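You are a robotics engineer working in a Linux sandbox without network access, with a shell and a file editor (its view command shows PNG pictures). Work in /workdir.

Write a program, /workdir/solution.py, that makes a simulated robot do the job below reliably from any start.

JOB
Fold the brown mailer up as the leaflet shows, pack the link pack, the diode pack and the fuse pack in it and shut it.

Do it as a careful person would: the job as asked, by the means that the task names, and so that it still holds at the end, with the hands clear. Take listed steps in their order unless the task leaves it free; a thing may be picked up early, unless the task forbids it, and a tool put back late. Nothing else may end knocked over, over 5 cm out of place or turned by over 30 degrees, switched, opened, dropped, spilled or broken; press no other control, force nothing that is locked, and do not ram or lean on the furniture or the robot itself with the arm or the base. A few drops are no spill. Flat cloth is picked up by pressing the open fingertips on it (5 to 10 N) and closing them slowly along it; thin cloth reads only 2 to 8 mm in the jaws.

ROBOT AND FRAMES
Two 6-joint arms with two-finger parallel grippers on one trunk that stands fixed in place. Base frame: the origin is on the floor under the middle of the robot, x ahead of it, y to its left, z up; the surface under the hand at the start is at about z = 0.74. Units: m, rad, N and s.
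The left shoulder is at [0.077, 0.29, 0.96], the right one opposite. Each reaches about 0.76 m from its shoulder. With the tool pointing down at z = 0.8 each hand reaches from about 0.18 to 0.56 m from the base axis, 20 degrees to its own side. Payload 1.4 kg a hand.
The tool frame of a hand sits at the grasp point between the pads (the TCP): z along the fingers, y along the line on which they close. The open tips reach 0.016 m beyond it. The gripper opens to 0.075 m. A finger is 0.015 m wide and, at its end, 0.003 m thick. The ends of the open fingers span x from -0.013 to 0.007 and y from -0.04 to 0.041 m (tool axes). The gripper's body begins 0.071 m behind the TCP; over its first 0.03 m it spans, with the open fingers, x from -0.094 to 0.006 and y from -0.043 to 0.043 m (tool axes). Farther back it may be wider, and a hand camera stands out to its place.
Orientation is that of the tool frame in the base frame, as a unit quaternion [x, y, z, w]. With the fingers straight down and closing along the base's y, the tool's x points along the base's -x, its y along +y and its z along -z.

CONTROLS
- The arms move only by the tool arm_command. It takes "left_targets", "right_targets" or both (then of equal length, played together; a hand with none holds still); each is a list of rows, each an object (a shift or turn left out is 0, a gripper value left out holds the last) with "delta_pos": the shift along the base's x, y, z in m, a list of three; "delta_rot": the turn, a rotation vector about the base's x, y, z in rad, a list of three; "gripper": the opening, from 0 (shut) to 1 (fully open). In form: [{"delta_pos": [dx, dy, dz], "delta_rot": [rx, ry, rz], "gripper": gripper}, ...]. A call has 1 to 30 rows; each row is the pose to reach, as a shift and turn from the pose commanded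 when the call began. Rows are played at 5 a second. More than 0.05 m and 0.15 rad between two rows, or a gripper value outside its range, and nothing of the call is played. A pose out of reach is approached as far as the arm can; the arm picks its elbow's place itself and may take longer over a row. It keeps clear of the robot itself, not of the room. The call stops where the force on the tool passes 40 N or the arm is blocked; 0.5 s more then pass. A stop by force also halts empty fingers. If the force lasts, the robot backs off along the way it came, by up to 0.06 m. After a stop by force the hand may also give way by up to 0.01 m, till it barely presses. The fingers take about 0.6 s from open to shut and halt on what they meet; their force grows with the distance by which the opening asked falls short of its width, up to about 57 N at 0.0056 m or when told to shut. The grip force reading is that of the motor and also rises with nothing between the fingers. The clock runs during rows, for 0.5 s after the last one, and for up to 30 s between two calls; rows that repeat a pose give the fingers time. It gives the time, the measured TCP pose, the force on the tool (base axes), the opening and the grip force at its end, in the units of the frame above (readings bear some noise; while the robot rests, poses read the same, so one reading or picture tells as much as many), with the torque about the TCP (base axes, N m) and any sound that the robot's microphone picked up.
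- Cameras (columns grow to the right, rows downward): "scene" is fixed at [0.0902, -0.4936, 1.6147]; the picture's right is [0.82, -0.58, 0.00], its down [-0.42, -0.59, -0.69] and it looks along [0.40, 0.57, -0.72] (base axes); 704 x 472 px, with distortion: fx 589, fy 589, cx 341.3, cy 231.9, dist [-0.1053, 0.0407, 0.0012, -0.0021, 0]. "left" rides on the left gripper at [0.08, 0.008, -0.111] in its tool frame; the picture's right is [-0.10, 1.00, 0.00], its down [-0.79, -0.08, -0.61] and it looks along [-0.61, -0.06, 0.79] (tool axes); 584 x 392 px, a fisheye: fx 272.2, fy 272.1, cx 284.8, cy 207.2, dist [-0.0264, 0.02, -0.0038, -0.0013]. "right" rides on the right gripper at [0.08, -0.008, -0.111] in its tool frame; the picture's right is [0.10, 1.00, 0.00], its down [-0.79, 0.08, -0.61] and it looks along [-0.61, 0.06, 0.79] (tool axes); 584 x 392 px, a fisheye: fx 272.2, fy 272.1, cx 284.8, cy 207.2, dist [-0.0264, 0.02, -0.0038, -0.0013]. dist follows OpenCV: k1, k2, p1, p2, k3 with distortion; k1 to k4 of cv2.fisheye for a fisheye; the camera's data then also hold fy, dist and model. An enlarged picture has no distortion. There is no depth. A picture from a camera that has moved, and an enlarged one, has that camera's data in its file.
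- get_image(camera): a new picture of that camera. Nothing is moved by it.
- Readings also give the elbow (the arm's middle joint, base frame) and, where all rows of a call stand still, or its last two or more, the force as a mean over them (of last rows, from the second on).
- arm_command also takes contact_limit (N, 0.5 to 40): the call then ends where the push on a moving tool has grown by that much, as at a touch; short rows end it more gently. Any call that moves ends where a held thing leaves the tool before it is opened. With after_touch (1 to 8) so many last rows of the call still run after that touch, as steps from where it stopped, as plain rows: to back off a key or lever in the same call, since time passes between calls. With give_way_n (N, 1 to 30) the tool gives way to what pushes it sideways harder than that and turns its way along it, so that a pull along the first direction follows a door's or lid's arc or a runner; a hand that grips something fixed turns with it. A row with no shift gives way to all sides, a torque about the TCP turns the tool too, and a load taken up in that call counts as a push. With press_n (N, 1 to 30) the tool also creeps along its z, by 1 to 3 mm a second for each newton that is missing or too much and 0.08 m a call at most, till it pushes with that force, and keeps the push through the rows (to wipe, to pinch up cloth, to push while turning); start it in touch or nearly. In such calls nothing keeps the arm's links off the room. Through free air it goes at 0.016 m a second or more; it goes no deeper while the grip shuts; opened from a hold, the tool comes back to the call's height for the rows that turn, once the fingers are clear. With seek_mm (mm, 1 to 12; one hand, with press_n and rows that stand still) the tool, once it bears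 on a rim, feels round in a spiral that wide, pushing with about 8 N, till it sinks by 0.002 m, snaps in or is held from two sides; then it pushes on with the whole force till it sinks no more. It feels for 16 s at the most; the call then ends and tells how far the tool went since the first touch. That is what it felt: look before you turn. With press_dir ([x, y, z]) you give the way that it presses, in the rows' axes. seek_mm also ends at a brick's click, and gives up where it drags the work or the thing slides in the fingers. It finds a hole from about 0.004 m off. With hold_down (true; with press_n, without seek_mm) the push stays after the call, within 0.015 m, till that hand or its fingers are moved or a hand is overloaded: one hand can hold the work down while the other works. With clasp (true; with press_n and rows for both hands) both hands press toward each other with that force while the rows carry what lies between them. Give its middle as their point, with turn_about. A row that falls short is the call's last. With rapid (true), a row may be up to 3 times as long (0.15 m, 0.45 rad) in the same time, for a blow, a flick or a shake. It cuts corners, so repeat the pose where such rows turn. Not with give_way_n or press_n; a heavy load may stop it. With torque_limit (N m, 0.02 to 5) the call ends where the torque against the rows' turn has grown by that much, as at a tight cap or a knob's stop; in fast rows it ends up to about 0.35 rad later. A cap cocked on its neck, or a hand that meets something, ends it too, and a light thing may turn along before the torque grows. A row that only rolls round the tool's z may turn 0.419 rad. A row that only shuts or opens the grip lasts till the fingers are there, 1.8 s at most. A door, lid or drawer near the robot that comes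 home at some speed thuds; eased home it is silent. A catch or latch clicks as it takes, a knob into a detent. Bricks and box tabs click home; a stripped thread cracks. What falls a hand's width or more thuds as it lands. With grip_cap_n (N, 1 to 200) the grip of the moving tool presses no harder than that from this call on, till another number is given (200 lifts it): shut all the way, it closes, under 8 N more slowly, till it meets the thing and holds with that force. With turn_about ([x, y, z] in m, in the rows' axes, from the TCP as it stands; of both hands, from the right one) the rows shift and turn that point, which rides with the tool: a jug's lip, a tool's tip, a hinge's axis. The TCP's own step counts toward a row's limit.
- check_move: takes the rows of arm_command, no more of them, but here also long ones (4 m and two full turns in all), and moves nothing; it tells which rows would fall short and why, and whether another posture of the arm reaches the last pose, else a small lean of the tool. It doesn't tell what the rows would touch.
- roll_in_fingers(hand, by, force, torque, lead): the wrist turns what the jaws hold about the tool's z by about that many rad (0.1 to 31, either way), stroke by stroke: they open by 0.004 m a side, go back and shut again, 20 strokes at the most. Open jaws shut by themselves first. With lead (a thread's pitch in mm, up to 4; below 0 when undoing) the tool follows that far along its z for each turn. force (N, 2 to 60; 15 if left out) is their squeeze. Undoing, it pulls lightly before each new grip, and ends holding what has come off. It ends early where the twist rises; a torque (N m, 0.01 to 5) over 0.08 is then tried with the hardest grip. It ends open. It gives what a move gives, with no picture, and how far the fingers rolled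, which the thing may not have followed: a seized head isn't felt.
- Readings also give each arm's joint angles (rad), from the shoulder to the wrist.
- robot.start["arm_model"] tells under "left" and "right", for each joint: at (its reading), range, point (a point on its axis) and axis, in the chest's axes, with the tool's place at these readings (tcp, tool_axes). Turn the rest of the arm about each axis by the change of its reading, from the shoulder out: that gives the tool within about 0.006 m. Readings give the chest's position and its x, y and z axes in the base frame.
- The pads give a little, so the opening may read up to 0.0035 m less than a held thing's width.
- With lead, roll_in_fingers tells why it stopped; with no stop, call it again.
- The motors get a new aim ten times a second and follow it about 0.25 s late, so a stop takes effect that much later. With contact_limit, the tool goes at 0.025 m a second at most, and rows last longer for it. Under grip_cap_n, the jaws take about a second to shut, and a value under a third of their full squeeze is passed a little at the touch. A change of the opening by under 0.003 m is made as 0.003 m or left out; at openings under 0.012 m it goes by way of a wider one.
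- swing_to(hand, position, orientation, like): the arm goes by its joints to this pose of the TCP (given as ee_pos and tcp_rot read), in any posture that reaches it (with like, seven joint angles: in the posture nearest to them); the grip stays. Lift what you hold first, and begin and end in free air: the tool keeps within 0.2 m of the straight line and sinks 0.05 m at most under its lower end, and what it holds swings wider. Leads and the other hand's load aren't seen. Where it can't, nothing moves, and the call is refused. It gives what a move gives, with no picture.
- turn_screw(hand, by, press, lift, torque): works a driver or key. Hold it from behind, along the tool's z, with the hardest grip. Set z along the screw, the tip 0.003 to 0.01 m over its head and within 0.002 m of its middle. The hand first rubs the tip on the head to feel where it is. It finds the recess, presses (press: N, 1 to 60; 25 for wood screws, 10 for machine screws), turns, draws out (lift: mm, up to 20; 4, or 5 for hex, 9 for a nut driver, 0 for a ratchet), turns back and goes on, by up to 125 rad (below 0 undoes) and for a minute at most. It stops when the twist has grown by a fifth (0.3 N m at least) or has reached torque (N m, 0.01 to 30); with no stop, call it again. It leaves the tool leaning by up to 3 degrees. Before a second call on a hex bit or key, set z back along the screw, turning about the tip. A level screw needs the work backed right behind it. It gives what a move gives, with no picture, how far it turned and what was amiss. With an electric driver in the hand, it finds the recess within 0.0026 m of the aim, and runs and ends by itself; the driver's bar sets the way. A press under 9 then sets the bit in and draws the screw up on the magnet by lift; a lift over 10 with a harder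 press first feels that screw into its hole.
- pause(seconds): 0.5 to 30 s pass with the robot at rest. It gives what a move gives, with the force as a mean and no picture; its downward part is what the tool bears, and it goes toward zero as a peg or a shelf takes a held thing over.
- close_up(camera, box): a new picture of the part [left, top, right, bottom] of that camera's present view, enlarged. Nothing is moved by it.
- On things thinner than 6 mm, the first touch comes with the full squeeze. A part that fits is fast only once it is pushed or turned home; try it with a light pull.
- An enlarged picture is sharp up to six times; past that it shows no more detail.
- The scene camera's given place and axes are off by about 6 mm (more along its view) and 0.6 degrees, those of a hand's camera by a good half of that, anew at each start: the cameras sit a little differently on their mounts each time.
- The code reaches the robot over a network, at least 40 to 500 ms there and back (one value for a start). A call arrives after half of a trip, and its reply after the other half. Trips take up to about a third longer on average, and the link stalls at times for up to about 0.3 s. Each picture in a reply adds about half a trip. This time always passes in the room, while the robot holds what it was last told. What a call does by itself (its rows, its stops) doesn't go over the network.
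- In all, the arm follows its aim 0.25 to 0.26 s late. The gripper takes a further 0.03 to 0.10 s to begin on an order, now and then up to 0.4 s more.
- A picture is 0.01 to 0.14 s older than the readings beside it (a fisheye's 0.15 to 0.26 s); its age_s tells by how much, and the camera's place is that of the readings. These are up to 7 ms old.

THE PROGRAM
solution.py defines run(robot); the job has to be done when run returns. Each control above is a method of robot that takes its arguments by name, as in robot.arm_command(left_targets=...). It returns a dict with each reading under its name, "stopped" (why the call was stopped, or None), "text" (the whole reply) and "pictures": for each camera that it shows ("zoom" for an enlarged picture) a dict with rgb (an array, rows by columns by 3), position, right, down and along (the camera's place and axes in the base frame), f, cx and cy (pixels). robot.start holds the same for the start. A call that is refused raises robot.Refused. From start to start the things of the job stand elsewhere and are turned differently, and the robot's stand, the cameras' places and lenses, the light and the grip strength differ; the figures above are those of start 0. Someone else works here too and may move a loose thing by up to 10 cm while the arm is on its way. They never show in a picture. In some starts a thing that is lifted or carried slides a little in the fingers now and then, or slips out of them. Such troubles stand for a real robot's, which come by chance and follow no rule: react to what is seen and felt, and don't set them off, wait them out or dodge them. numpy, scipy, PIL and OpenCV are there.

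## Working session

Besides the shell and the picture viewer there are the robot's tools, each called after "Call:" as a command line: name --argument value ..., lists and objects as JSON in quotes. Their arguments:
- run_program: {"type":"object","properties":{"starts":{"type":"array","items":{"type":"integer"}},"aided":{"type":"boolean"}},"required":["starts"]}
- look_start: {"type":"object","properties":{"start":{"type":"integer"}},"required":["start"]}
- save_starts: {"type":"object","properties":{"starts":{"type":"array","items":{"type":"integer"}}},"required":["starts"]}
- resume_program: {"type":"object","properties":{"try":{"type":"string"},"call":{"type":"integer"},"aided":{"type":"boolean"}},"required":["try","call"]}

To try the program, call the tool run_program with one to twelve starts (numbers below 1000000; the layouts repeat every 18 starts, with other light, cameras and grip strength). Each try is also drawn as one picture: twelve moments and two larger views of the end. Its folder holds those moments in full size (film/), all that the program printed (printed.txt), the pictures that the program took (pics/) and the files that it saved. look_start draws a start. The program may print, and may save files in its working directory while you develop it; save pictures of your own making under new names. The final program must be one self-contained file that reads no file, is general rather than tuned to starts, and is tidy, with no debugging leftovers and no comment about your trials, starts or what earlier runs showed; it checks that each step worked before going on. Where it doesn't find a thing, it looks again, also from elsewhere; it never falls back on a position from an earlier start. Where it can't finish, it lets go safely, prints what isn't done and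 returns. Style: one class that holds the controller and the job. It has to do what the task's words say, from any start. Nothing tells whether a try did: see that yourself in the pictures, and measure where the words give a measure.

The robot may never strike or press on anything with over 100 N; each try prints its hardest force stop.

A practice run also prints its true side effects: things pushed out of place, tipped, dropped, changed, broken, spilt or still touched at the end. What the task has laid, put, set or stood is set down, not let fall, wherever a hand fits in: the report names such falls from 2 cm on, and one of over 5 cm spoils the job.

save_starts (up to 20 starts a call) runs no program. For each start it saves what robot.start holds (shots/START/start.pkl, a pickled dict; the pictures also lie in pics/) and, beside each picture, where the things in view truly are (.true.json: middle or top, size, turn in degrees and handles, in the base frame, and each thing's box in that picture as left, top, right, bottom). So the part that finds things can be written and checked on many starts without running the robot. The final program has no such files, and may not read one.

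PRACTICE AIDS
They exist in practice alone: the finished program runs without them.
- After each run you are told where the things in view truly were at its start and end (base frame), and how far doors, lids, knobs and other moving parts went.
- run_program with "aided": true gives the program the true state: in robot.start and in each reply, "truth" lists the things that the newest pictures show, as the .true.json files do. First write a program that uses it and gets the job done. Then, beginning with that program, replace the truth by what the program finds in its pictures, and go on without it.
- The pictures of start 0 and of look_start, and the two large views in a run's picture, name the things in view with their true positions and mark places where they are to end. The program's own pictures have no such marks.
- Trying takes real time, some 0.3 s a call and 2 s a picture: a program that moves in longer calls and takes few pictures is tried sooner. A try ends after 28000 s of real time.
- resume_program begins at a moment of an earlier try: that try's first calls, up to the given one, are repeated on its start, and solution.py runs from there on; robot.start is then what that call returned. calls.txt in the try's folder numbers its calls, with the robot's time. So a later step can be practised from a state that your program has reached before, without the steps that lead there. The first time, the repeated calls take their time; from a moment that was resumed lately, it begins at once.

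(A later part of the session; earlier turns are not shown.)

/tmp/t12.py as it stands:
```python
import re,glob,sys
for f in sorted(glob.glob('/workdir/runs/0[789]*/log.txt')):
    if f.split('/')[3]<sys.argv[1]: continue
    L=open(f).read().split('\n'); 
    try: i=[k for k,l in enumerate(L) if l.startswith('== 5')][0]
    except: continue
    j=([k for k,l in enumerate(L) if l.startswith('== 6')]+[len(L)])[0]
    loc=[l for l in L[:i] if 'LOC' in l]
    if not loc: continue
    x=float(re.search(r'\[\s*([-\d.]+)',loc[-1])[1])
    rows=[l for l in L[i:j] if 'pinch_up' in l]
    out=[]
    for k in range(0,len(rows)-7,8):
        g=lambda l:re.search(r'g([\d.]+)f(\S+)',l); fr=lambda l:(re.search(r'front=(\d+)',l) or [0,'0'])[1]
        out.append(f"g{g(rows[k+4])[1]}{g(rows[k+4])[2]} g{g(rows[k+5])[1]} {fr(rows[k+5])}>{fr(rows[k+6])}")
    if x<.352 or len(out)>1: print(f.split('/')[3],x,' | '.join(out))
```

```bash
cd /workdir && python3 /tmp/t12.py 087; sed -n 1,260p src/g_fold.py
```

```text
087_start127 0.337 g63.6[-3,2,18] g63.4 6>45
087_start131 0.338 g65.4[-4,0,16] g62.5 7>46
087_start141 0.336 g63.8[-3,1,17] g63.4 6>46
087_start145 0.337 g62.4[-1,1,18] g60.7 6>46
087_start149 0.337 g63.6[-3,2,18] g63.2 7>46
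087_start150 0.342 g63.7[-5,1,16] g63.4 7>46
087_start157 0.381 g61.9[-4,1,22] g60.8 6>0 | g62.3[-3,2,24] g31.0 0>0 | g61.6[-2,2,22] g22.3 0>0 | g58.0[-2,1,23] g11.5 0>0
087_start159 0.341 g63.2[-4,2,19] g62.9 6>46
087_start163 0.336 g63.6[-5,2,19] g63.5 6>46
087_start167 0.334 g64.4[-4,2,16] g60.5 6>46
087_start168 0.34 g64.8[-5,3,17] g64.6 6>46
    # ------------------------------------------------------------------ folding

    def grip(self, hand, T):
        """Shuts the jaws on a panel's faces."""
        self.move({hand: (T, 0)}, hold=3, grip_cap_n=200)
        if self.gap(hand) < GRIPPED:
            raise RuntimeError('the grip missed the card')

    def pin(self, hand, T, force, gap=0.):
        """Holds the floor down with the fingertips."""
        self.move({hand: [(shifted(T, z=.03), gap), shifted(T, z=.008), shifted(T, z=.004), (T, gap, -2 * Z),
                          (T, gap, -force * Z)]}, step=.02, grip_cap_n=20)

    def unpin(self, hand):
        T = self.here(hand)
        self.move({hand: [(T, None, SLACK), shifted(T, z=.088)]}, step=.03, angle=.13)

    def withdraw(self, hand):
        """Lets go and backs a hand out along its fingers and up."""
        T = self.here(hand)
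        gap = min(JAWS, max(.025, self.gap(hand) + .012))
        self.move({hand: [(T, gap, SLACK)] * 4 + [backed(T, .03), shifted(backed(T, .04), z=.06)]}, step=.015, hold=2)

    def off_site(self, site):
        """How far the mailer's flap ends lie from where they would be at this site."""
        ends = [[0, .2, 0], [0, -.2, 0]]
        return np.linalg.norm(apply(self.mailer(), ends) - apply(site, ends), axis=1).max()

    def bring(self, tolerance=.011):
        """Draws the blank to the work site with the fingertips of both hands."""
        for attempt in range(6):
            if self.off_site(self.site) < tolerance + .002 * attempt:
                return
            start, self.frame = self.mailer(), pose([0, 0, TABLE])
            x = .088 if min(start[0, 3], self.site[0, 3]) < .335 else 0
            points = {hand: [apply(invert(self.frame) @ T, [x, k * .135, CARD]) * [1, k, 1] for T in (start, self.site)]
                      for hand, k in SIGN.items()}
            keys = {hand: upright(first, 0, 5) for hand, (first, _) in points.items()}
            self.travel({hand: (shifted(T, z=.07), 0) for hand, T in keys.items()}, hold=2)
            if not self.locate([self.view(hand) for hand in HANDS], {}):
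                self.look(*HANDS)
            elif self.off_site(start) < .008:
                self.frame = pose([0, 0, TABLE])
                self.drag(keys, {hand: last - first for hand, (first, last) in points.items()}, 9, 2.5)
                self.state[PLACE] = place_of(self.site)
                self.look(*HANDS)
        if self.off_site(self.site) > tolerance + .011:
            raise RuntimeError('the blank would not slide into reach')

    def pinch_up(self, hand, toe, outward, width, turned, roll, force=18., dip=2.5):
        """Sets one fingertip down behind a crease, takes the panel's edge with the other and rolls the panel up."""
        toe, side = np.array(toe), -np.sign(upright(toe, *turned)[:3, 1] @ outward)
        edge = toe @ outward + width

        def rolled(angle, gap=JAWS):
            R = turn(np.cross(outward, Z), angle)
            return pose(toe - R @ toe, R) @ upright(toe, *turned, finger_tip(side, gap + .002))

        self.travel({hand: (shifted(rolled(4), z=.04), JAWS)})
        self.move({hand: shifted(rolled(4), z=.008)})
        self.move({hand: [(rolled(4), JAWS, -2 * Z)] * 2 + [(rolled(4), JAWS, -14 * Z)]}, step=.004)
        toe[:2] = self.tip(hand, finger_tip(side, JAWS + .002))[:2]
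        width = edge - toe @ outward
        gap = min(JAWS, width + .009)
        self.move({hand: [(rolled(4, gap), gap), rolled(1, gap), rolled(-dip, gap)]}, hold=1, grip_cap_n=20)
        short = to_vector(self.here(hand)[:3, :3] @ self.aimed(hand)[:3, :3].T) @ np.cross(outward, Z) / DEG
        flat = -dip - np.clip(short, 0, 3)
        self.move({hand: [(rolled(flat, gap), gap, -force * Z), (rolled(flat, width), 0)]}, hold=2, grip_cap_n=10)
        # The outer finger slides up to the edge as its load goes over to the other one.
        self.move({hand: [rolled(angle, width) for angle in np.linspace(flat, 5, 19)]})
        self.move({hand: [rolled(angle, self.gap(hand)) for angle in np.linspace(12, roll, 4)]}, hold=3, grip_cap_n=15)
        self.move({hand: [(rolled(roll), JAWS, -10 * Z)] * 3 + [(rolled(30), JAWS, SLACK), shifted(rolled(24), z=.006),
                                                               shifted(rolled(24), z=.045)]}, step=.02)

    def lift_flap(self, hand):
        self.bring(.03)
        self.pinch_up(hand, [-.008, .171, CARD], Y, .0665, (0, 10, 0), 48 - max(0, self.bend(f'{hand} inner') - 3))
        self.look(hand, expected={f'{hand} inner': 20})

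    def lift_front(self):
        self.bring(.03 if self.attempt < 2 else .005)
        # Close to the robot's deck there is less room to lean and press, and the outer finger tends to lift.
        lean, force = (np.interp(self.mailer()[0, 3], [.336, .35], values) for values in ((-12, -20), (15, 18)))
        self.pinch_up(RIGHT, [-.052, .06, CARD], -X, .069, (-90, 0, lean), 44, force, 2.5 + self.attempt)
        self.look(RIGHT, expected={'front': 17})

    def raise_front(self):
        """Bends the front wall far over, so that it springs back to upright."""
        self.bring(.03)
        lean = np.interp(self.mailer()[0, 3], [.34, .37], [2, 20])
        start = shifted(front_push(17, lean)[0], -.013)
        holder = upright([.04, .045, CARD], -90, 0, -36)
        self.travel({RIGHT: (shifted(start, z=.06), JAWS), LEFT: (shifted(holder, z=.06), .0225)})
        self.pin(LEFT, holder, 22, .0225)
        self.move({RIGHT: creeping(start)}, step=.02)
        low = np.clip(self.lag(RIGHT)[2] - .001 - .002 * self.attempt, -.008, 0)
        keys = [front_push(angle, lean) for angle in (17, 30, 45, 60, 75, 90, 105, 120)]
        self.move({RIGHT: [(shifted(T, z=low), *rest) for T, *rest in keys]}, step=.007)
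        for last, angle in ((120, 137), (137, 151), (151, 151)):
            force = turn(Y, angle - last) @ self.needed_force(RIGHT) + turn(Y, angle) @ Z * .08 * (angle - last)
            force *= min(1, 13 / np.linalg.norm(force))
            self.move({RIGHT: (front_push(angle)[0], .045, force)}, step=.006, hold=1)
        self.wait(10)
        easing = [(*front_push(angle)[:2], share * front_push(angle)[2])
                  for angle, share in ((135, .6), (120, .4), (100, .1), (75, 0))]
        self.move({RIGHT: easing + [shifted(backed(easing[-1][0], .04), z=.01)]}, step=.015)
        self.unpin(LEFT)
        self.look(*HANDS, expected={'front': 88, 'left front ear': -14, 'right front ear': -14})

    def fork_wing(self):
        """Lifts the blank by its front wall, so that the right hand gets round the wing and grips it."""
        self.bring(.03)
        fork = wing_fork()
        self.travel({RIGHT: (shifted(fork, 0, .06, .06), .06), LEFT: (shifted(front_grip(), z=.05), .045)})
        self.move({LEFT: front_grip()}, step=.025)
        self.grip(LEFT, front_grip())
        self.move({LEFT: [front_grip(5), front_grip(17)],
                   RIGHT: [shifted(fork, 0, .06, .03), shifted(fork, 0, .055, .005)]}, step=.015, hold=1)
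        self.move({RIGHT: fork}, step=.015)
        raised = [wing_grip(12, 27, .178, .11, 86), wing_grip(27, 22, .178, .11, 100)]
        self.move({LEFT: [front_grip(8.5), front_grip()], RIGHT: raised}, step=.015, hold=1)
        self.grip(RIGHT, raised[-1])
        self.move({LEFT: [(front_grip(), .0225)] * 3 + [shifted(front_grip(), z=.045)]}, step=.025)
        self.assume({'back': 22, 'lid': 4, 'right wing': 22})

    def raise_back(self):
        """Stands the back wall and the lid up by the right wing, while the left hand pins the floor."""
        if self.bend('back') < 28:
            self.fork_wing()
        else:
            self.shift_tray(.03, self.site[0, 3])
            self.grip_from_side(RIGHT, wing_grip(self.bend('back'), self.bend('right wing'), .178, .11, 100))
        pin, angles = upright([-.008, 0, CARD], -90, 10, -16), self.state[BENDS].copy()
        self.move({LEFT: (shifted(pin, z=.085), 0)}, step=.025)
        self.pin(LEFT, pin, 16)
        # From so near, few edges show, and the hands hide many of those.
        self.locate([self.view(LEFT)], {}, .45)
        self.state[BENDS] = angles
        tip = self.tip(RIGHT)
        at = (.0565 + np.hypot(tip[0] - .0565, tip[2]), .092 + (tip[1] - .092) / np.cos(self.bend('right wing') * DEG), 100)
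        self.move({RIGHT: [(wing_grip(back, wing, *at), 0, turn(Y, -back) @ [-.5, 0, .7 + .024 * back])
                           for back, wing in ((40, 20), (60, 15), (82, 7)) if back > self.bend('back')]}, hold=1)
        lag = np.clip(self.aimed(RIGHT)[0, 3] - self.here(RIGHT)[0, 3] - .003, -.01, 0)
        self.move({RIGHT: (shifted(wing_grip(83, 7, *at), lag), 0, [-3, 0, -14])})
        self.assume({'back': 80})
        self.unpin(LEFT)
        self.travel({LEFT: upright([-.04, .2, .12], -60, 10, -25)})
        self.take_hold(RIGHT, 'wing', wing_grip(86, 5, *at), [-3, 0, -16], lag)
        self.look(LEFT, expected={'back': 85, 'lid': 2, 'right wing': 5})
        if self.bend('back') < 65:
            self.holder = self.held = None
            raise RuntimeError('the back wall did not come up')

    def steady(self):
        """Has the holding hand press the mailer on the table, where the mailer now is."""
        self.move({self.holder: (shifted(self.hold, self.hold_lead), 0, self.hold_push)}, hold=1)
        if not self.is_held():
            raise RuntimeError('the hold on the mailer was lost')

    def is_held(self):
        return self.gap(self.holder) > GRIPPED and np.linalg.norm(self.tip(self.holder) - apply(self.hold, TIP)) < .028

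    def straighten(self):
        """Moves the holding hand so that the back wall, as last seen, comes upright."""
        astray = (apply(self.aimed(self.holder), TIP) - apply(self.hold, TIP))[0] - self.hold_lead
        error = self.bend('back') - 87.5 + 500 * astray
        self.lean_back(np.clip(self.hold_lead + .0008 * error * (abs(error) > 1.5), -.016, .006))

    def lean_back(self, lead):
        """Leans the back wall out by the holding hand, as long as no side wall keeps it upright."""
        if not self.is_braced():
            self.hold_lead = lead
        self.steady()

    def is_braced(self):
        return max(self.bend(f'{hand} top') for hand in HANDS) >= 60

    def shift_tray(self, tolerance, x=TRAY_X):
        """Carries the mailer, by its front wall and with the holding hand, to where its sides can be reached."""
        self.site = on_table(x, self.site[1, 3], 0)
        holder, hand = self.holder, OTHER[self.holder or LEFT]
        for attempt in range(3):
            if self.off_site(self.site) < tolerance + .008 * attempt:
                return
            T, way = self.grip_front(hand), invert(self.mailer()) @ shifted(self.site, .003)
            keys = {hand: [(T, 0, [3 if holder else 0, 0, -1]), sided(hand, way) @ T]}
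            if holder:
                held = shifted(self.hold, self.hold_lead)
                keys[holder] = [(held, 0, [-3, 0, -4]), sided(holder, way) @ held]
            self.move(keys, step=.008, hold=1)
            self.state[PLACE] = place_of(self.site)
            self.frame = self.mailer()
            if holder:
                self.steady()
            self.release(hand, 'front')
            self.look(hand)

    def fold_back_ear(self, hand):
        def key(angle, effort=1.):
            T, axes = back_ear_push(angle)
            return T, 0, effort * axes[:, 2] * (.4 + .016 * angle)

        self.hold_lid(OTHER[hand])
        start, most = key(-24)[0], 144 + 10 * (self.attempt > 0)
        self.travel({hand: (shifted(start, -.01, .045, .05), 0)})
        self.move({hand: [shifted(start, 0, .03, .02), start]}, step=.025)
        self.move({hand: [key(angle) for angle in np.linspace(-10, most, 10)]}, step=.01, angle=.12, hold=15)
        self.move({hand: [key(120, .4), key(95, 0), key(70, 0), shifted(key(70)[0], 0, .05, .06)]}, step=.02, angle=.14)
        self.look(hand, expected={f'{hand} back ear': 84})

    def fold_front_ear(self, hand):
        self.hold_lid(OTHER[hand])
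        T = front_ear_grip(32)[0]
        start = shifted(T, *apply(front_ear_grip(-8)[0], TIP) - apply(T, TIP) + .004 * X)
        self.travel({hand: (shifted(start, z=.06), .055)})
        self.move({hand: start}, step=.02)
        self.move({hand: [(start, .015), (start, .015), (blend(start, T, .5), 0)]})
        self.grip(hand, T)
        self.move({hand: [front_ear_grip(angle) for angle in np.linspace(40, 150, 7)]}, angle=.13, hold=20)
        if self.gap(hand) < GRIPPED:
            raise RuntimeError('the ear slipped out of the grip')
        self.assume({f'{hand} front ear': 85})
        end = front_ear_grip(88, 0)
        self.move({hand: [front_ear_grip(120, .4), end] + [(end[0], .019)] * 2 + [shifted(end[0], z=.045)]},
                  step=.02, angle=.14)
        self.look(hand)

    def take_hold(self, hand, part, T, push, lead=0.):
        """Presses the mailer down with a hand that has gripped this part of it, and has the other hand let go."""
        other, other_part, keys = self.holder, self.held, {hand: (shifted(T, lead), 0, push)}
        if other:
            keys[other] = (self.here(other), 0, SLACK)
        self.move(keys, hold=int(not other))
        self.holder, self.held, self.hold, self.hold_push, self.hold_lead = hand, part, T, np.array(push), lead
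        if other:
            self.release(other, other_part)
            self.look(other)

    def release(self, hand, part):
        """Opens a holding hand and takes it off the lid or the front wall."""
        T = self.here(hand)
        self.move({hand: [(T, 0, SLACK)] + [(T, .035)] * 3 + [shifted(T, 0, .055 * (part != 'front'), .08)]}, step=.025)

    def let_go(self):
        hand, part = self.holder, self.held
        if hand:
            self.holder = self.held = None
            self.release(hand, part)
            self.look(hand)

    def lid_grip(self, x, y, heading):
        """Grip on the lid as it now stands, over the wing."""
        return face_grip(panel('lid', back=self.bend('back'), lid=self.bend('lid')), x, y, -heading)

    def grip_from_side(self, hand, T):
        self.travel({hand: [(shifted(T, -.04, .06, .09), .055), shifted(T, 0, .055, .08)]})
        self.move({hand: [backed(T, .02), T]}, step=.025)
        self.grip(hand, T)

    def hold_lid(self, hand):
```

```bash
cd /workdir && python3 dev/lg.py 087_start157 0 2 all | cut -c1-220; ls runs | grep -E "start(13|31|49|67|85|103|121|139|157)$"
```

```text
== 0 find the blank call 0 t 0
1 t4 survey L(-83,160,165)e(2,0,5)g0.0f[3,-2,2] R(-84,158,165)e(1,-2,5)g0.0f[5,-2,2]
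4 t8 survey L(-7,176,86)e(-2,1,-4)g0.0f[0,0,3] R(-6,177,86)e(-1,2,-4)g0.0f[-1,-2,3]
7 t12 survey L(35,175,69)e(0,-0,-1)g0.0f[-6,1,0] R(36,174,69)e(1,-1,-1)g0.0f[-8,3,0]
10 t17 survey L(-36,76,98)e(-1,1,-2)g0.0f[0,0,2] R(-36,75,98)e(-1,0,-2)g0.0f[0,0,2]
13 t23 survey L(46,165,89)e(1,-0,-1)g0.0f[8,1,-1] R(46,165,91)e(1,0,1)g0.0f[7,0,-1]
16 t27 survey L(36,135,84)e(1,0,4)g0.0f[4,1,-2] R(35,135,83)e(0,0,3)g0.0f[5,-2,-2]
19 t32 survey L(-45,151,132)e(0,1,2)g0.0f[0,0,-3] R(-44,148,134)e(1,-2,4)g0.0f[-1,0,-4]
survey [  0.401   0.043 -12.607] {'link pack': [0.514, -0.262, 15.0], 'diode pack': [0.648, -0.188, 39.0], 'fuse pack': [0.643, 0.284, -27.0]}
== 1 make room call 21 t 32
site [0.376 0.055 0.   ]
slide diode pack [ 0.648 -0.188 39.   ] right [-0.032 -0.056]
22 hover R(649,194,86)e(1,5,-1)g0.0f[1,-1,2] box(-0,0)0
pack diode pack [ 0.649 -0.189 36.   ] true (array([ 0.647, -0.19 ,  0.748]), 40.0, 0, '(291,-174,8)')
24 drag R(647,190,18)e(-2,1,1)g0.0f[0,-1,6]
25 drag R(619,243,20)e(2,-2,3)g0.0f[9,-2,0] [diod(633,-239,748)40,0]
26 drag R(616,246,20)e(3,-2,3)g0.0f[9,-3,1] [diod(630,-242,748)40,0]
27 drag R(616,246,20)e(4,-2,3)g0.0f[9,-2,0]
28 drag R(616,246,78)e(0,0,-2)g0.0f[-1,0,-4]
30 rest R(-47,208,144)e(3,-2,4)g0.0f[6,-1,-1]
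pack diode pack [ 0.622 -0.242 39.   ] true (array([ 0.616, -0.244,  0.748]), 40.0, 0, '(273,-233,8)')
== 2 bring the blank call 30 t 61
31 bring L(430,175,72)e(-1,1,-1)g0.0f[-7,1,0] R(371,89,71)e(-1,-0,-2)g0.0f[-5,4,0]
LOC v17 [  0.402   0.043 -12.565] 0.1s 0.99 off(-0,-1)-0.0
34 drag L(428,176,-0)e(-2,2,-3)g0.0f[-3,0,11] R(368,90,1)e(-3,1,-2)g0.0f[1,1,12] box(-0,-1)-0
35 drag L(382,191,2)e(6,1,-1)g0.0f[7,-1,4] R(371,84,2)e(-5,4,-1)g0.0f[-5,7,10] box(-11,4)4
36 drag L(373,193,2)e(5,3,-1)g0.0f[7,-2,4] R(371,83,1)e(-7,6,-2)g0.0f[-6,7,11] box(-13,5)5
37 drag L(373,193,1)e(4,5,-2)g0.0f[-1,2,5] R(372,83,1)e(-8,8,-2)g0.0f[-6,7,12] box(-13,6)5
38 drag L(374,194,64)e(2,0,3)g0.0f[1,-1,-3] R(372,83,62)e(0,0,1)g0.0f[-1,0,-4]
39 rest L(-47,209,144)e(3,-1,4)g0.0f[4,-1,1] R(-51,211,143)e(-1,1,3)g0.0f[2,-4,1] box(14,-3)-8
LOC v19 [ 0.39   0.051 -7.225] 0.2s 1.00 off(-0,1)-0.4
42 bring L(407,186,72)e(-1,1,-1)g0.0f[-6,2,1] R(371,84,71)e(-2,1,-2)g0.0f[-5,5,0] box(-0,1)-0
LOC v21 [ 0.391  0.052 -7.144] 0.1s 0.99 off(-1,0)-0.5
45 drag L(404,187,0)e(-3,2,-3)g0.0f[0,0,10] R(369,85,1)e(-4,2,-2)g0.0f[2,1,13] box(-1,0)-0
46 drag L(377,192,3)e(1,2,-0)g0.0f[8,-1,3] R(371,83,2)e(-5,3,-1)g0.0f[-6,7,11] box(-5,2)2
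47 drag L(374,192,2)e(3,2,-1)g0.0f[7,1,4] R(370,83,1)e(-6,5,-2)g0.0f[-6,7,10]
48 drag L(374,192,2)e(4,3,-1)g0.0f[7,-1,3] R(371,83,1)e(-7,6,-2)g0.0f[-6,7,12]
49 drag L(374,194,66)e(1,2,3)g0.0f[0,0,-3] R(371,83,62)e(0,0,0)g0.0f[0,-1,-3]
50 rest L(-47,209,145)e(3,-1,5)g0.0f[4,0,1] R(-50,210,143)e(0,0,3)g0.0f[4,-3,2] box(10,-1)-6
LOC v23 [ 0.386  0.053 -5.154] 0.1s 1.00 off(0,0)-0.5
53 bring L(395,190,73)e(-3,3,-0)g0.0f[-6,2,1] R(372,81,71)e(-2,-0,-2)g0.0f[-6,5,-1] box(0,0)-0
LOC v25 [ 0.387  0.054 -5.083] 0.2s 0.99 off(-0,-0)-0.5
56 drag L(395,190,0)e(-3,3,-3)g0.0f[-1,1,11] R(371,81,1)e(-2,0,-2)g0.0f[0,2,12] box(-0,-0)-1
57 drag L(382,192,2)e(6,2,-1)g0.0f[8,-1,4] R(372,81,1)e(-4,1,-2)g0.0f[-6,6,10] box(-2,0)0
58 drag L(372,193,2)e(6,3,-1)g0.0f[7,0,4] R(372,81,1)e(-5,1,-2)g0.0f[-8,4,10] box(-3,1)1
59 drag L(370,194,1)e(3,4,-2)g0.0f[-1,3,6] R(373,80,2)e(-6,1,-1)g0.0f[-8,5,11]
60 drag L(370,195,62)e(0,1,1)g0.0f[-1,0,-4] R(373,79,62)e(0,-1,1)g0.0f[0,0,-4]
61 rest L(-49,208,144)e(1,-2,4)g0.0f[5,-1,1] R(-50,210,145)e(0,0,5)g0.0f[4,-3,2] box(7,1)-4
LOC v27 [ 0.383  0.055 -3.535] 0.1s 0.99 off(0,1)-0.1
64 bring L(390,188,71)e(-2,-1,-2)g0.0f[-6,3,0] R(373,81,70)e(-2,1,-3)g0.0f[-6,4,0] box(0,1)-0
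LOC v29 [ 0.384  0.056 -3.484] 0.2s 0.99 off(-0,0)-0.1
67 drag L(388,191,0)e(-3,2,-3)g0.0f[2,1,13] R(370,82,1)e(-5,2,-2)g0.0f[1,2,11] box(-0,0)-0
68 drag L(379,192,2)e(3,2,-1)g0.0f[7,0,4] R(371,83,1)e(-5,3,-2)g0.0f[-6,5,11] box(-1,0)-0
69 drag L(377,191,2)e(7,1,-1)g0.0f[8,-1,4] R(371,82,1)e(-5,3,-2)g0.0f[-6,5,10] box(-2,0)-0
70 drag L(374,192,2)e(7,2,-1)g0.0f[6,-1,5] R(371,81,1)e(-5,2,-2)g0.0f[-5,5,10]
71 drag L(374,193,64)e(0,1,2)g0.0f[0,1,-3] R(371,80,60)e(0,-1,-1)g0.0f[1,1,-4]
72 rest L(-49,210,146)e(1,-0,6)g0.0f[4,-2,1] R(-51,210,145)e(-1,0,5)g0.0f[3,-2,0] box(5,1)-4
LOC v31 [ 0.382  0.056 -2.893] 0.1s 0.99 off(-1,0)-0.7
075_start13
076_start31
077_start49
080_start49
081_start85
082_start121
083_start139
085_start157
087_start157
```

```bash
cd /workdir && cat src/d_control.py
```

```text
class Job:
    """The controller of both arms and the job's steps. A step that fails raises RuntimeError."""

    def __init__(self, robot):
        self.robot, self.reading = robot, robot.start
        self.state = np.zeros(UNKNOWNS)
        self.frame = self.site = on_table(.375, .045, 0)
        self.packs, self.obstacles, self.walls = {}, None, None
        self.holder, self.held, self.hold, self.hold_push, self.hold_lead = None, None, None, None, 0.
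        self.mount = {hand: invert(self.read_pose(hand)) @ read_camera(robot.start['pictures'][hand]) for hand in HANDS}
        self.greys = {hand: [] for hand in HANDS}
        self.carrying, self.clicked, self.attempt, self.agreement = False, False, 0, 1.
        self.heading, self.adrift = {hand: np.zeros(6) for hand in HANDS}, set()
        self.forget_aims()

    # ------------------------------------------------------------------ controller

    def forget_aims(self):
        """Takes the arms to be aimed at where they are, as after a stop."""
        self.command = {hand: self.read_pose(hand) for hand in HANDS}
        self.servo_aim = {hand: self.read_joints(hand) for hand in HANDS}
        self.aim = {hand: self.true_joints(hand) for hand in HANDS}
        self.wrench = {hand: np.zeros(6) for hand in HANDS}

    def read_pose(self, hand):
        return pose(self.reading[f'{hand}_ee_pos'], Rotation.from_quat(self.reading[f'{hand}_tcp_rot']).as_matrix())

    def read_joints(self, hand):
        return np.delete(self.reading[f'{hand}_joint angles'], 2)

    def gap(self, hand):
        return self.reading[f'{hand}_grip_width']

    def offsets(self, hand):
        return self.state[ARM[hand]][:6]

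    def true_joints(self, hand, joints=None):
        """The joint readings, corrected for their offsets, sag and backlash."""
        joints = self.read_joints(hand) if joints is None else joints
        slack = BACKLASH * np.tanh((self.servo_aim[hand] - joints) / .004)
        return joints + self.offsets(hand) + sag(*forward(hand, joints)) - slack

    def for_arm(self, hand, T):
        """A base-frame pose as this arm, which stands a little off, has to be told it."""
        return invert(stand_of(hand, self.state[ARM[hand]])) @ T

    def local(self, hand, joints):
        """The tool pose at these joint angles, in the present frame as that hand sees it."""
        return sided(hand, invert(self.for_arm(hand, self.frame)) @ forward(hand, joints)[0])

    def aimed(self, hand):
        return self.local(hand, self.aim[hand])

    def here(self, hand):
        return self.local(hand, self.true_joints(hand))

    def tip(self, hand, at=TIP):
        return apply(self.here(hand), at)

    def lag(self, hand):
        """From the fingertips to where they are aimed."""
        return apply(self.aimed(hand), TIP) - self.tip(hand)

    def own_axes(self, hand):
        """Turns a vector from the hand's view of the present frame into the base frame."""
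        return self.frame[:3, :3] * [1, SIGN[hand], 1]

    def needed_force(self, hand):
        """The push that would bring the fingertips to where they are aimed."""
        T, points, axes = forward(hand, self.aim[hand])
        levers = np.cross(axes, apply(T, TIP) - points) @ self.own_axes(hand)
        compliance = levers.T @ (levers / SERVO[:, None])
        return self.wrench[hand][:3] @ self.own_axes(hand) + np.linalg.solve(compliance, self.lag(hand))

    def servo_pose(self, hand, joints, wrench):
        """The pose to command so that the soft arm comes to these joint angles while it pushes with this wrench."""
        T, points, axes = forward(hand, joints)
        self.heading[hand] = np.clip(self.heading[hand] + (joints - self.aim[hand]) / .002, -1, 1)
        torque = np.cross(axes, apply(T, TIP) - points) @ wrench[:3] + axes @ wrench[3:]
        lead = (FRICTION + BACKLASH) * self.heading[hand] - BIAS + torque / SERVO - sag(T, points, axes)
        self.aim[hand], self.wrench[hand] = joints, wrench
        self.servo_aim[hand] = np.clip(joints - self.offsets(hand) + lead, LOWEST + .01, HIGHEST - .01)
        return forward(hand, self.servo_aim[hand])[0]

    def waypoint(self, hand, key):
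        """Base-frame pose, joint angles, jaw opening and wrench of a key; see move."""
        T, gap, push = (*key, None, None)[:3] if isinstance(key, tuple) else (key, None, None)
        wanted = self.for_arm(hand, self.frame @ sided(hand, T))
        joints = nearest_joints(hand, wanted)
        T = forward(hand, joints)[0]
        if steps_between(T, wanted, .006, .25) > 1:
            raise RuntimeError(f'the {hand} hand cannot reach that far')
        if push is None:
            return T, joints, gap, None
        force, torque = np.r_[push, 0, 0, 0][:6].reshape(2, 3) @ self.own_axes(hand).T
        return T, joints, gap, np.r_[force, SIGN[hand] * torque]

    def move(self, keys, step=.012, angle=.08, hold=0, by_joints=False, **options):
        """Moves each hand in `keys` through its list of keys; both lists are played together.

        A key is a pose, or a tuple of pose, jaw opening and push (a force at the tips, perhaps with a torque); what
        is left out stays as it was. step and angle (rad) bound each row, and hold repeats the last row.
        """
        paths = {hand: [self.waypoint(hand, key) for key in (path if isinstance(path, list) else [path])]
                 for hand, path in keys.items()}
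        rows, stations = [], list(zip(*paths.values()))
        for index, goals in enumerate(stations, 1):
            legs, count = {}, 1
            for hand, (T, joints, gap, wrench) in zip(paths, goals):
                here, before = forward(hand, self.aim[hand])[0], self.wrench[hand]
                change = np.zeros(6) if wrench is None else wrench - before
                count = max(count, steps_between(here, T, step, angle), np.linalg.norm(change[:3]) / 4)
                legs[hand] = (here @ pose(TIP), T @ pose(TIP), self.aim[hand], joints, before, change, gap)
            shares = np.linspace(0, 1, int(np.ceil(count - 1e-6)) + 1)[1:]
            if index == len(stations) and step >= .02:
                shares = np.r_[shares[:-1], 1 - .25 * shares[0], 1]
            for share in shares:
                rows.append({})
                for hand, (A, B, first, last, before, change, gap) in legs.items():
                    joints, margin = inverse(hand, blend(A, B, share) @ pose(-TIP))
                    if by_joints or margin < .05:
                        joints = first + share * (last - first)
                    T = self.servo_pose(hand, joints, before + share * change)
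                    rows[-1][hand] = (off_deck(T, max(gap or 0, self.gap(hand))), gap)
        self.play(rows + rows[-1:] * hold, options)

    def reachable(self, hand, T):
        """Whether a base-frame pose is in easy reach, with the wrist clear of walls, cards and the robot's deck."""
        joints, margin = inverse(hand, self.for_arm(hand, T))
        body = np.vstack([apply(T, [CAMERA, [-.06, 0, -.08]]), forward(hand, joints)[1][3:]])
        return (margin > .05 and .7 < joints[2] < 2.7 and not on_grid(self.walls, body).any()
                and (np.maximum(body[:, 0] - .2, body[:, 2] - .905) > 0).all())

    def travel(self, keys, **options):
        """A quick move through free air."""
        self.move(keys, step=.04, angle=.13, by_joints=True, **options)

    def play(self, rows, options):
        """Sends rows of commanded poses and jaw openings, in as many calls as they need.

        Card that slides off a fingertip ends the call and slackens both arms. The aims are then taken up again.
        """
        interruptions = 0
        while rows:
            last, sent, done = dict(self.command), [], 0
            while done < len(rows) and len(sent) < 30:
                size = max(steps_between(last[hand], T, .049, .149) for hand, (T, _) in rows[done].items())
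                share = 1 / max(1, np.ceil(size))
                last.update({hand: blend(last[hand], T, share) for hand, (T, _) in rows[done].items()})
                sent.append((done, {hand: self.row(hand, last[hand], gap) for hand, (_, gap) in rows[done].items()}))
                done += int(share == 1)
            targets = {f'{hand}_targets': [row[hand] for _, row in sent] for hand in rows[0]}
            self.reading = self.robot.arm_command(**targets, **options)
            self.clicked |= 'click' in self.reading['text']
            stop = self.reading['stopped']
            if stop or 'out of reach' in self.reading['text']:
                self.adrift = set(HANDS)
            if not stop:
                self.command, rows = last, rows[done:]
                continue
            interruptions += 1
            if 'left the tool' not in stop or self.carrying or interruptions > 4:
                self.forget_aims()
                raise RuntimeError(stop)
            self.command = {hand: self.read_pose(hand) for hand in HANDS}
            for hand in set(HANDS) - set(rows[0]):
                self.play([{hand: (last[hand], None)}], {})
            row = re.search(r'row (\d+)', stop)
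            rows = rows[sent[min(int(row[1]), len(sent)) - 1 if row else -1][0]:]

    def row(self, hand, T, gap):
        start = self.command[hand]
        row = dict(delta_pos=(T[:3, 3] - start[:3, 3]).tolist(),
                   delta_rot=to_vector(T[:3, :3] @ start[:3, :3].T).tolist())
        return row if gap is None else dict(row, gripper=min(1., float(gap) / JAWS))

    def resync(self, hand):
        """Rows are relative, so a call that ended early leaves an error in all later ones. A swing clears it."""
        T, joints = self.command[hand], np.insert(self.servo_aim[hand], 2, 0)
        with suppress(self.robot.Refused):
            self.reading = self.robot.swing_to(hand=hand, position=T[:3, 3].tolist(), like=joints.tolist(),
                                               orientation=Rotation.from_matrix(T[:3, :3]).as_quat().tolist())
            self.adrift.discard(hand)

    def wait(self, seconds):
        self.reading = self.robot.pause(seconds=seconds)
```

```bash
cd /workdir && cat src/e_seeing.py
```

```text
    # ------------------------------------------------------------------ seeing

    def view(self, hand):
        """A new picture of a hand's camera, with what is needed to place it."""
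        picture = self.robot.get_image(camera=hand)['pictures'][hand]
        joints = inverse(hand, read_camera(picture) @ invert(self.mount[hand]))[0]
        return dict(prepare(picture, self.greys[hand]), hand=hand, mount=self.mount[hand],
                    joints=self.true_joints(hand, joints) - self.offsets(hand))

    def mailer(self):
        return on_table(*self.state[PLACE])

    def bend(self, crease):
        return self.state[BENDS][CREASES.index(crease)]

    def assume(self, angles):
        self.state[BENDS][[CREASES.index(crease) for crease in angles]] = list(angles.values())

    def survey(self):
        """Finds the flat blank, calibrates both arms on it from several sides, and maps the table."""
        spread = np.r_[.03, .03, 6, np.full(len(CREASES), .5), ARM_SPREAD, ARM_SPREAD]
        for _ in range(3):
            views = []
            for x, y, z, *turned in SURVEY:
                self.travel({hand: (upright([x, y, z], *turned), 0) for hand in HANDS}, hold=2)
                views += [self.view(hand) for hand in HANDS]
            start = np.zeros(UNKNOWNS)
            start[PLACE] = find_blank(views, start)
            state, _, agree, in_sight = fit(views, start, spread, REACHES)
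            if (agree.sum(1) >= .6 * in_sight.sum(1)).all():
                break
        else:
            raise RuntimeError('the flat blank was not found')
        self.state, self.frame = state, on_table(*state[PLACE])
        for hand in HANDS:
            self.aim[hand] = self.aim[hand] + self.offsets(hand)
        self.packs = {name: find_pack(views, state, name) for name in PACKS}
        obstacles = find_obstacles(views, state, [pack for pack in self.packs.values() if pack])
        self.obstacles = obstacles.astype(np.float32)
        self.walls = grown(cv2.erode(self.obstacles * (GRID[..., 0] > .25), np.ones((11, 11))), .06)

    def detour(self, hand, T):
        """For a pose behind the upright lid, the one by which the hand gets round the wing: a list of one or none."""
        x, y, _ = apply(sided(hand, invert(self.mailer()) @ self.frame) @ T, TIP)
        return [shifted(T, y=.23 - y)] if self.is_braced() and x > .1 and y < .22 else []

    def rest(self, *hands, at=LOOKOUTS[0]):
        """Brings hands to where they are out of the way and see the mailer."""
        self.frame = self.site
        for hand in hands:
            for T in self.detour(hand, self.here(hand)):
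                self.travel({hand: T})
        self.travel({hand: (at, 0, SLACK) for hand in hands}, hold=2)
        for hand in hands:
            if hand in self.adrift:
                self.resync(hand)
        self.frame = self.mailer()

    def look(self, *hands, expected=()):
        """Finds the mailer with these hands' cameras, from one lookout after another."""
        views = []
        for lookout in LOOKOUTS:
            self.rest(*hands, at=lookout)
            views += [self.view(hand) for hand in hands]
            if self.locate(views[-2 * len(hands):], dict(expected)):
                break
        else:
            raise RuntimeError('the mailer was not recognised')
        if self.holder and self.held != 'wing':
            self.straighten()

    def locate(self, views, expected, enough=RECOGNISED):
        """Finds the mailer and its creases' angles anew, if it can; expected gives those that a step has changed."""
        state, self.agreement = refit(views, self.state, expected)
        if self.agreement >= enough:
            self.state, self.frame = state, on_table(*state[PLACE])
        return self.agreement >= enough
```

```bash
cd /workdir && python3 dev/lg.py 083_start139 2 5 all | cut -c1-160 | grep -v drag | head -70; python3 dev/lg.py 082_start121 3 5 all | cut -c1-160| grep -v drag | head -50
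```

```text
== 2 bring the blank call 30 t 48
31 bring L(430,176,71)e(-1,1,-2)g0.0f[-7,2,1] R(371,89,71)e(-1,0,-2)g0.0f[-5,3,0]
LOC v17 [  0.402   0.043 -12.633] 0.1s 0.99 off(-0,-1)-0.1
39 rest L(-48,210,145)e(2,-0,5)g0.0f[4,-1,2] R(-49,211,144)e(1,1,4)g0.0f[4,-2,0] box(12,-2)-7
LOC v19 [ 0.389  0.052 -6.429] 0.1s 0.99 off(-1,1)-0.3
42 bring L(402,188,71)e(-2,2,-2)g0.0f[-6,2,1] R(373,82,71)e(-0,-0,-2)g0.0f[-6,4,0] box(-1,1)-0
LOC v21 [ 0.389  0.053 -6.307] 0.1s 0.99 off(-1,-0)-0.4
50 rest L(-49,210,145)e(1,-0,5)g0.0f[4,-2,1] R(-49,211,143)e(1,1,3)g0.0f[3,-2,1] box(5,1)-4
LOC v23 [ 0.382  0.056 -2.932] 0.1s 1.00 off(-1,0)-0.8
53 bring L(386,192,70)e(-3,2,-3)g0.0f[-6,2,0] R(374,80,70)e(-2,1,-3)g0.0f[-6,4,0] box(-1,0)-1
LOC v25 [ 0.383  0.057 -2.802] 0.1s 0.98 off(-1,-1)-0.9
61 rest L(-48,210,145)e(2,-0,5)g0.0f[2,-2,1] R(-48,211,144)e(2,1,4)g0.0f[3,-3,1] box(4,2)-3
LOC v27 [ 0.38   0.056 -2.159] 0.1s 1.00 off(0,1)-0.5
== 3 lift the left flap call 63 t 89
64 pinch_up L(-4,209,45)e(4,-0,-1)g75f[-6,2,0] box(0,1)-1
65 pinch_up L(-11,210,13)e(-3,1,-1)g75f[0,1,3]
66 pinch_up L(-11,210,2)e(-3,1,-3)g74f[1,3,16]
67 pinch_up L(-20,211,-1)e(-9,1,-3)g74f[-1,0,19]
68 pinch_up L(-21,211,-2)e(-10,6,-3)g68f[0,4,22] box(-1,4)-1
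69 pinch_up L(-20,210,5)e(-9,5,-1)g68f[-2,5,11] li=6
70 pinch_up L(-20,198,23)e(-9,2,-6)g61f[-4,5,18] box(-4,3)-2 li=49
71 pinch_up L(-9,206,65)e(2,-1,2)g74f[1,-2,-4] li=20
72 rest L(-49,210,145)e(1,-0,5)g42f[4,-2,1]
LOC v29 [ 0.375  0.058 -3.444] 0.3s 0.97 off(1,1)-0.2 li=20/16
== 4 lift the right flap call 73 t 111
74 pinch_up R(-9,211,43)e(-1,2,-3)g75f[-6,2,0] box(1,1)-0
75 pinch_up R(-11,213,11)e(-3,4,-2)g75f[1,0,3]
76 pinch_up R(-11,212,4)e(-3,3,-2)g74f[0,2,18]
77 pinch_up R(-11,212,2)e(-1,1,0)g74f[3,-5,8]
78 pinch_up R(-11,211,-1)e(-1,4,-2)g63f[-2,6,20] box(2,-3)-0
79 pinch_up R(-12,210,4)e(-2,4,-2)g63f[-2,6,19] ri=7
80 pinch_up R(-12,198,23)e(-2,2,-5)g59f[-4,8,19] ri=50
81 pinch_up R(-8,207,65)e(2,-2,1)g75f[0,1,-3] ri=21
82 rest R(-50,209,144)e(0,-1,4)g36f[2,-3,0]
LOC v30 [ 0.376  0.054 -3.431] 0.2s 0.97 off(1,1)-0.3 li=20/16 ri=21/20
== 5 lift the front wall call 83 t 133
84 pinch_up R(-90,60,44)e(0,0,-2)g74f[-3,4,1] box(1,1)-0
85 pinch_up R(-93,62,11)e(-3,2,-2)g74f[1,-2,2]
86 pinch_up R(-96,63,4)e(-5,3,-2)g74f[-1,1,20]
87 pinch_up R(-95,64,2)e(-1,2,1)g74f[5,-3,9]
88 pinch_up R(-96,65,0)e(-6,3,-1)g61f[-3,2,20] box(-2,0)-1
89 pinch_up R(-93,66,4)e(-3,3,-2)g60f[-6,1,20] front=6
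90 pinch_up R(-80,67,21)e(0,4,-4)g60f[-7,3,20] front=45
91 pinch_up R(-91,62,63)e(2,-1,-1)g74f[0,1,-3] front=17
92 rest R(-49,210,144)e(1,0,4)g28f[4,-3,0]
LOC v31 [ 0.373  0.054 -3.84 ] 0.3s 0.98 off(1,1)-0.8 li=20/17
== 3 lift the left flap call 63 t 100
64 pinch_up L(-7,210,44)e(1,0,-2)g75f[-6,2,1] box(-1,1)-1
65 pinch_up L(-13,210,13)e(-5,1,-1)g75f[0,1,3]
66 pinch_up L(-12,211,3)e(-4,1,-3)g74f[0,3,18]
67 pinch_up L(-13,212,-1)e(-1,2,-2)g74f[0,-2,18]
68 pinch_up L(-12,211,-1)e(0,5,-3)g64f[0,1,19] box(-0,4)0
69 pinch_up L(-12,211,4)e(0,5,-2)g61f[-1,4,8] li=8
70 pinch_up L(-12,197,22)e(0,4,-5)g58f[-2,7,19] li=50
71 pinch_up L(-11,206,66)e(1,-1,2)g75f[-1,-1,-4] box(0,3)0 li=21
72 rest L(-49,209,145)e(1,-1,5)g42f[4,-1,0]
LOC v29 [ 0.381  0.058 -2.37 ] 0.2s 0.99 off(1,-0)-0.2 li=21/18
== 4 lift the right flap call 73 t 123
74 pinch_up R(-9,209,44)e(-1,-0,-2)g74f[-5,3,0] box(1,-0)-0
75 pinch_up R(-12,211,13)e(-4,2,-1)g74f[1,-1,2]
76 pinch_up R(-11,211,3)e(-3,2,-2)g74f[0,1,17]
77 pinch_up R(-12,212,1)e(-1,1,-0)g74f[4,-3,10]
78 pinch_up R(-13,211,-1)e(-2,4,-2)g63f[-3,4,20] box(1,-3)-0
79 pinch_up R(-13,209,4)e(-2,3,-2)g63f[-1,5,20] ri=7
80 pinch_up R(-13,196,23)e(-2,2,-4)g58f[-4,7,19] ri=50
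81 pinch_up R(-9,205,63)e(2,-3,-0)g74f[0,-1,-3] ri=21
82 rest R(-50,209,143)e(0,-1,3)g41f[4,-2,1]
LOC v30 [ 0.381  0.055 -2.117] 0.2s 0.97 off(1,0)-0.5 ri=21/20
== 5 lift the front wall call 83 t 146
84 pinch_up R(-87,54,44)e(3,-6,-1)g75f[-4,5,1] box(1,0)-0
85 pinch_up R(-94,63,11)e(-4,3,-3)g75f[0,1,2]
86 pinch_up R(-94,61,4)e(-4,1,-1)g74f[0,0,20]
87 pinch_up R(-94,63,3)e(-1,2,1)g74f[4,-2,10]
88 pinch_up R(-95,64,0)e(-5,3,-1)g61f[-4,2,21] box(-1,0)-0
89 pinch_up R(-93,64,3)e(-4,4,-3)g61f[-7,2,20] box(-0,0)-0 front=6
90 pinch_up R(-79,65,22)e(-1,4,-3)g60f[-8,2,21] front=45
91 pinch_up R(-90,59,63)e(1,-1,-0)g74f[0,0,-3] box(-1,0)-0 front=18
92 rest R(-48,210,144)e(2,0,4)g29f[3,-2,2]
LOC v31 [ 0.38   0.054 -2.344] 0.2s 0.99 off(-0,1)-0.2
```

```bash
cd /workdir && ls runs/087_start157 runs/087_start157/film; ls runs/087_start157/pics | tail -70 | head -40; cat /tmp/t12.py; for r in 082 083 084 081 080; do python3 /tmp/t12.py $r; done
```

```text
runs/087_start157:
calls.txt
film
film.png
loc017.pkl
loc019.pkl
loc021.pkl
loc023.pkl
loc025.pkl
loc027.pkl
loc029.pkl
loc031.pkl
loc033.pkl
loc034.pkl
loc035.pkl
loc036.pkl
loc037.pkl
loc039.pkl
loc041.pkl
loc043.pkl
loc045.pkl
loc046.pkl
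loc048.pkl
loc050.pkl
log.txt
pics
printed.txt
solution.py
state00.pkl
state01.pkl
state02.pkl
state03.pkl
state04.pkl
state05.pkl
survey.pkl
v001.pkl
v002.pkl
v003.pkl
v004.pkl
v005.pkl
v006.pkl
v007.pkl
v008.pkl
v009.pkl
v010.pkl
v011.pkl
v012.pkl
v013.pkl
v014.pkl
v015.pkl
v016.pkl
v017.pkl
v018.pkl
v019.pkl
v020.pkl
v021.pkl
v022.pkl
v023.pkl
v024.pkl
v025.pkl
v026.pkl
v027.pkl
v028.pkl
v029.pkl
v030.pkl
v031.pkl
v032.pkl
v033.pkl
v034.pkl
v035.pkl
v036.pkl
v037.pkl
v038.pkl
v039.pkl
v040.pkl
v041.pkl
v042.pkl
v043.pkl
v044.pkl
v045.pkl
v046.pkl
v047.pkl
v048.pkl
v049.pkl
v050.pkl

runs/087_start157/film:
00_0s.png
01_18s.png
02_52s.png
03_70s.png
04_87s.png
05_109s.png
06_136s.png
07_166s.png
08_199s.png
09_236s.png
10_292s.png
11_344s.png
036_right.json
036_right.png
041_left.json
041_left.png
042_right.json
042_right.png
051_left.json
051_left.png
052_right.json
052_right.png
055_left.json
055_left.png
056_right.json
056_right.png
065_left.json
065_left.png
066_right.json
066_right.png
068_left.json
068_left.png
069_right.json
069_right.png
078_left.json
078_left.png
079_right.json
079_right.png
082_left.json
082_left.png
083_right.json
083_right.png
091_left.json
091_left.png
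093_right.json
093_right.png
105_left.json
105_left.png
118_right.json
118_right.png
130_right.json
130_right.png
import re,glob,sys
for f in sorted(glob.glob('/workdir/runs/0[789]*/log.txt')):
    if f.split('/')[3]<sys.argv[1]: continue
    L=open(f).read().split('\n'); 
    try: i=[k for k,l in enumerate(L) if l.startswith('== 5')][0]
    except: continue
    j=([k for k,l in enumerate(L) if l.startswith('== 6')]+[len(L)])[0]
    loc=[l for l in L[:i] if 'LOC' in l]
    if not loc: continue
    x=float(re.search(r'\[\s*([-\d.]+)',loc[-1])[1])
    rows=[l for l in L[i:j] if 'pinch_up' in l]
    out=[]
    for k in range(0,len(rows)-7,8):
        g=lambda l:re.search(r'g([\d.]+)f(\S+)',l); fr=lambda l:(re.search(r'front=(\d+)',l) or [0,'0'])[1]
        out.append(f"g{g(rows[k+4])[1]}{g(rows[k+4])[2]} g{g(rows[k+5])[1]} {fr(rows[k+5])}>{fr(rows[k+6])}")
    if x<.352 or len(out)>1: print(f.split('/')[3],x,' | '.join(out))
082_start114 0.344 g64.6[-5,2,19] g64.6 7>46
082_start116 0.348 g63.6[-4,1,22] g63.6 6>45
082_start123 0.341 g61.8[-4,1,22] g61.5 6>46
083_start127 0.336 g65.2[-7,2,24] g64.2 6>46
083_start131 0.336 g68.0[-5,0,13] g67.8 6>10 | g64.0[-6,1,18] g63.8 15>54
083_start132 0.341 g63.7[-6,1,20] g63.4 6>45
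087_start127 0.337 g63.6[-3,2,18] g63.4 6>45
087_start131 0.338 g65.4[-4,0,16] g62.5 7>46
087_start141 0.336 g63.8[-3,1,17] g63.4 6>46
087_start145 0.337 g62.4[-1,1,18] g60.7 6>46
087_start149 0.337 g63.6[-3,2,18] g63.2 7>46
087_start150 0.342 g63.7[-5,1,16] g63.4 7>46
087_start157 0.381 g61.9[-4,1,22] g60.8 6>0 | g62.3[-3,2,24] g31.0 0>0 | g61.6[-2,2,22] g22.3 0>0 | g58.0[-2,1,23] g11.5 0>0
087_start159 0.341 g63.2[-4,2,19] g62.9 6>46
087_start163 0.336 g63.6[-5,2,19] g63.5 6>46
087_start167 0.334 g64.4[-4,2,16] g60.5 6>46
087_start168 0.34 g64.8[-5,3,17] g64.6 6>46
083_start127 0.336 g65.2[-7,2,24] g64.2 6>46
083_start131 0.336 g68.0[-5,0,13] g67.8 6>10 | g64.0[-6,1,18] g63.8 15>54
083_start132 0.341 g63.7[-6,1,20] g63.4 6>45
087_start127 0.337 g63.6[-3,2,18] g63.4 6>45
087_start131 0.338 g65.4[-4,0,16] g62.5 7>46
087_start141 0.336 g63.8[-3,1,17] g63.4 6>46
087_start145 0.337 g62.4[-1,1,18] g60.7 6>46
087_start149 0.337 g63.6[-3,2,18] g63.2 7>46
087_start150 0.342 g63.7[-5,1,16] g63.4 7>46
087_start157 0.381 g61.9[-4,1,22] g60.8 6>0 | g62.3[-3,2,24] g31.0 0>0 | g61.6[-2,2,22] g22.3 0>0 | g58.0[-2,1,23] g11.5 0>0
087_start159 0.341 g63.2[-4,2,19] g62.9 6>46
087_start163 0.336 g63.6[-5,2,19] g63.5 6>46
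087_start167 0.334 g64.4[-4,2,16] g60.5 6>46
087_start168 0.34 g64.8[-5,3,17] g64.6 6>46
087_start127 0.337 g63.6[-3,2,18] g63.4 6>45
087_start131 0.338 g65.4[-4,0,16] g62.5 7>46
087_start141 0.336 g63.8[-3,1,17] g63.4 6>46
087_start145 0.337 g62.4[-1,1,18] g60.7 6>46
087_start149 0.337 g63.6[-3,2,18] g63.2 7>46
087_start150 0.342 g63.7[-5,1,16] g63.4 7>46
087_start157 0.381 g61.9[-4,1,22] g60.8 6>0 | g62.3[-3,2,24] g31.0 0>0 | g61.6[-2,2,22] g22.3 0>0 | g58.0[-2,1,23] g11.5 0>0
087_start159 0.341 g63.2[-4,2,19] g62.9 6>46
087_start163 0.336 g63.6[-5,2,19] g63.5 6>46
087_start167 0.334 g64.4[-4,2,16] g60.5 6>46
087_start168 0.34 g64.8[-5,3,17] g64.6 6>46
081_start73 0.333 g66.1[-7,2,24] g66.1 6>44
081_start76 0.348 g62.5[-2,1,22] g62.3 6>46
081_start77 0.334 g60.8[-8,2,24] g60.8 4>43
081_start78 0.342 g64.2[-7,3,20] g63.2 6>46
082_start114 0.344 g64.6[-5,2,19] g64.6 7>46
082_start116 0.348 g63.6[-4,1,22] g63.6 6>45
082_start123 0.341 g61.8[-4,1,22] g61.5 6>46
083_start127 0.336 g65.2[-7,2,24] g64.2 6>46
083_start131 0.336 g68.0[-5,0,13] g67.8 6>10 | g64.0[-6,1,18] g63.8 15>54
083_start132 0.341 g63.7[-6,1,20] g63.4 6>45
087_start127 0.337 g63.6[-3,2,18] g63.4 6>45
087_start131 0.338 g65.4[-4,0,16] g62.5 7>46
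087_start141 0.336 g63.8[-3,1,17] g63.4 6>46
087_start145 0.337 g62.4[-1,1,18] g60.7 6>46
087_start149 0.337 g63.6[-3,2,18] g63.2 7>46
087_start150 0.342 g63.7[-5,1,16] g63.4 7>46
087_start157 0.381 g61.9[-4,1,22] g60.8 6>0 | g62.3[-3,2,24] g31.0 0>0 | g61.6[-2,2,22] g22.3 0>0 | g58.0[-2,1,23] g11.5 0>0
087_start159 0.341 g63.2[-4,2,19] g62.9 6>46
087_start163 0.336 g63.6[-5,2,19] g63.5 6>46
087_start167 0.334 g64.4[-4,2,16] g60.5 6>46
087_start168 0.34 g64.8[-5,3,17] g64.6 6>46
080_start41 0.34 g64.7[-6,2,24] g64.4 5>45
080_start60 0.341 g62.0[-3,1,14] g60.8 5>43
080_start69 0.337 g65.6[-6,2,24] g64.8 6>46
081_start73 0.333 g66.1[-7,2,24] g66.1 6>44
081_start76 0.348 g62.5[-2,1,22] g62.3 6>46
081_start77 0.334 g60.8[-8,2,24] g60.8 4>43
081_start78 0.342 g64.2[-7,3,20] g63.2 6>46
082_start114 0.344 g64.6[-5,2,19] g64.6 7>46
082_start116 0.348 g63.6[-4,1,22] g63.6 6>45
082_start123 0.341 g61.8[-4,1,22] g61.5 6>46
083_start127 0.336 g65.2[-7,2,24] g64.2 6>46
083_start131 0.336 g68.0[-5,0,13] g67.8 6>10 | g64.0[-6,1,18] g63.8 15>54
083_start132 0.341 g63.7[-6,1,20] g63.4 6>45
087_start127 0.337 g63.6[-3,2,18] g63.4 6>45
087_start131 0.338 g65.4[-4,0,16] g62.5 7>46
087_start141 0.336 g63.8[-3,1,17] g63.4 6>46
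087_start145 0.337 g62.4[-1,1,18] g60.7 6>46
087_start149 0.337 g63.6[-3,2,18] g63.2 7>46
087_start150 0.342 g63.7[-5,1,16] g63.4 7>46
087_start157 0.381 g61.9[-4,1,22] g60.8 6>0 | g62.3[-3,2,24] g31.0 0>0 | g61.6[-2,2,22] g22.3 0>0 | g58.0[-2,1,23] g11.5 0>0
087_start159 0.341 g63.2[-4,2,19] g62.9 6>46
087_start163 0.336 g63.6[-5,2,19] g63.5 6>46
087_start167 0.334 g64.4[-4,2,16] g60.5 6>46
087_start168 0.34 g64.8[-5,3,17] g64.6 6>46
```

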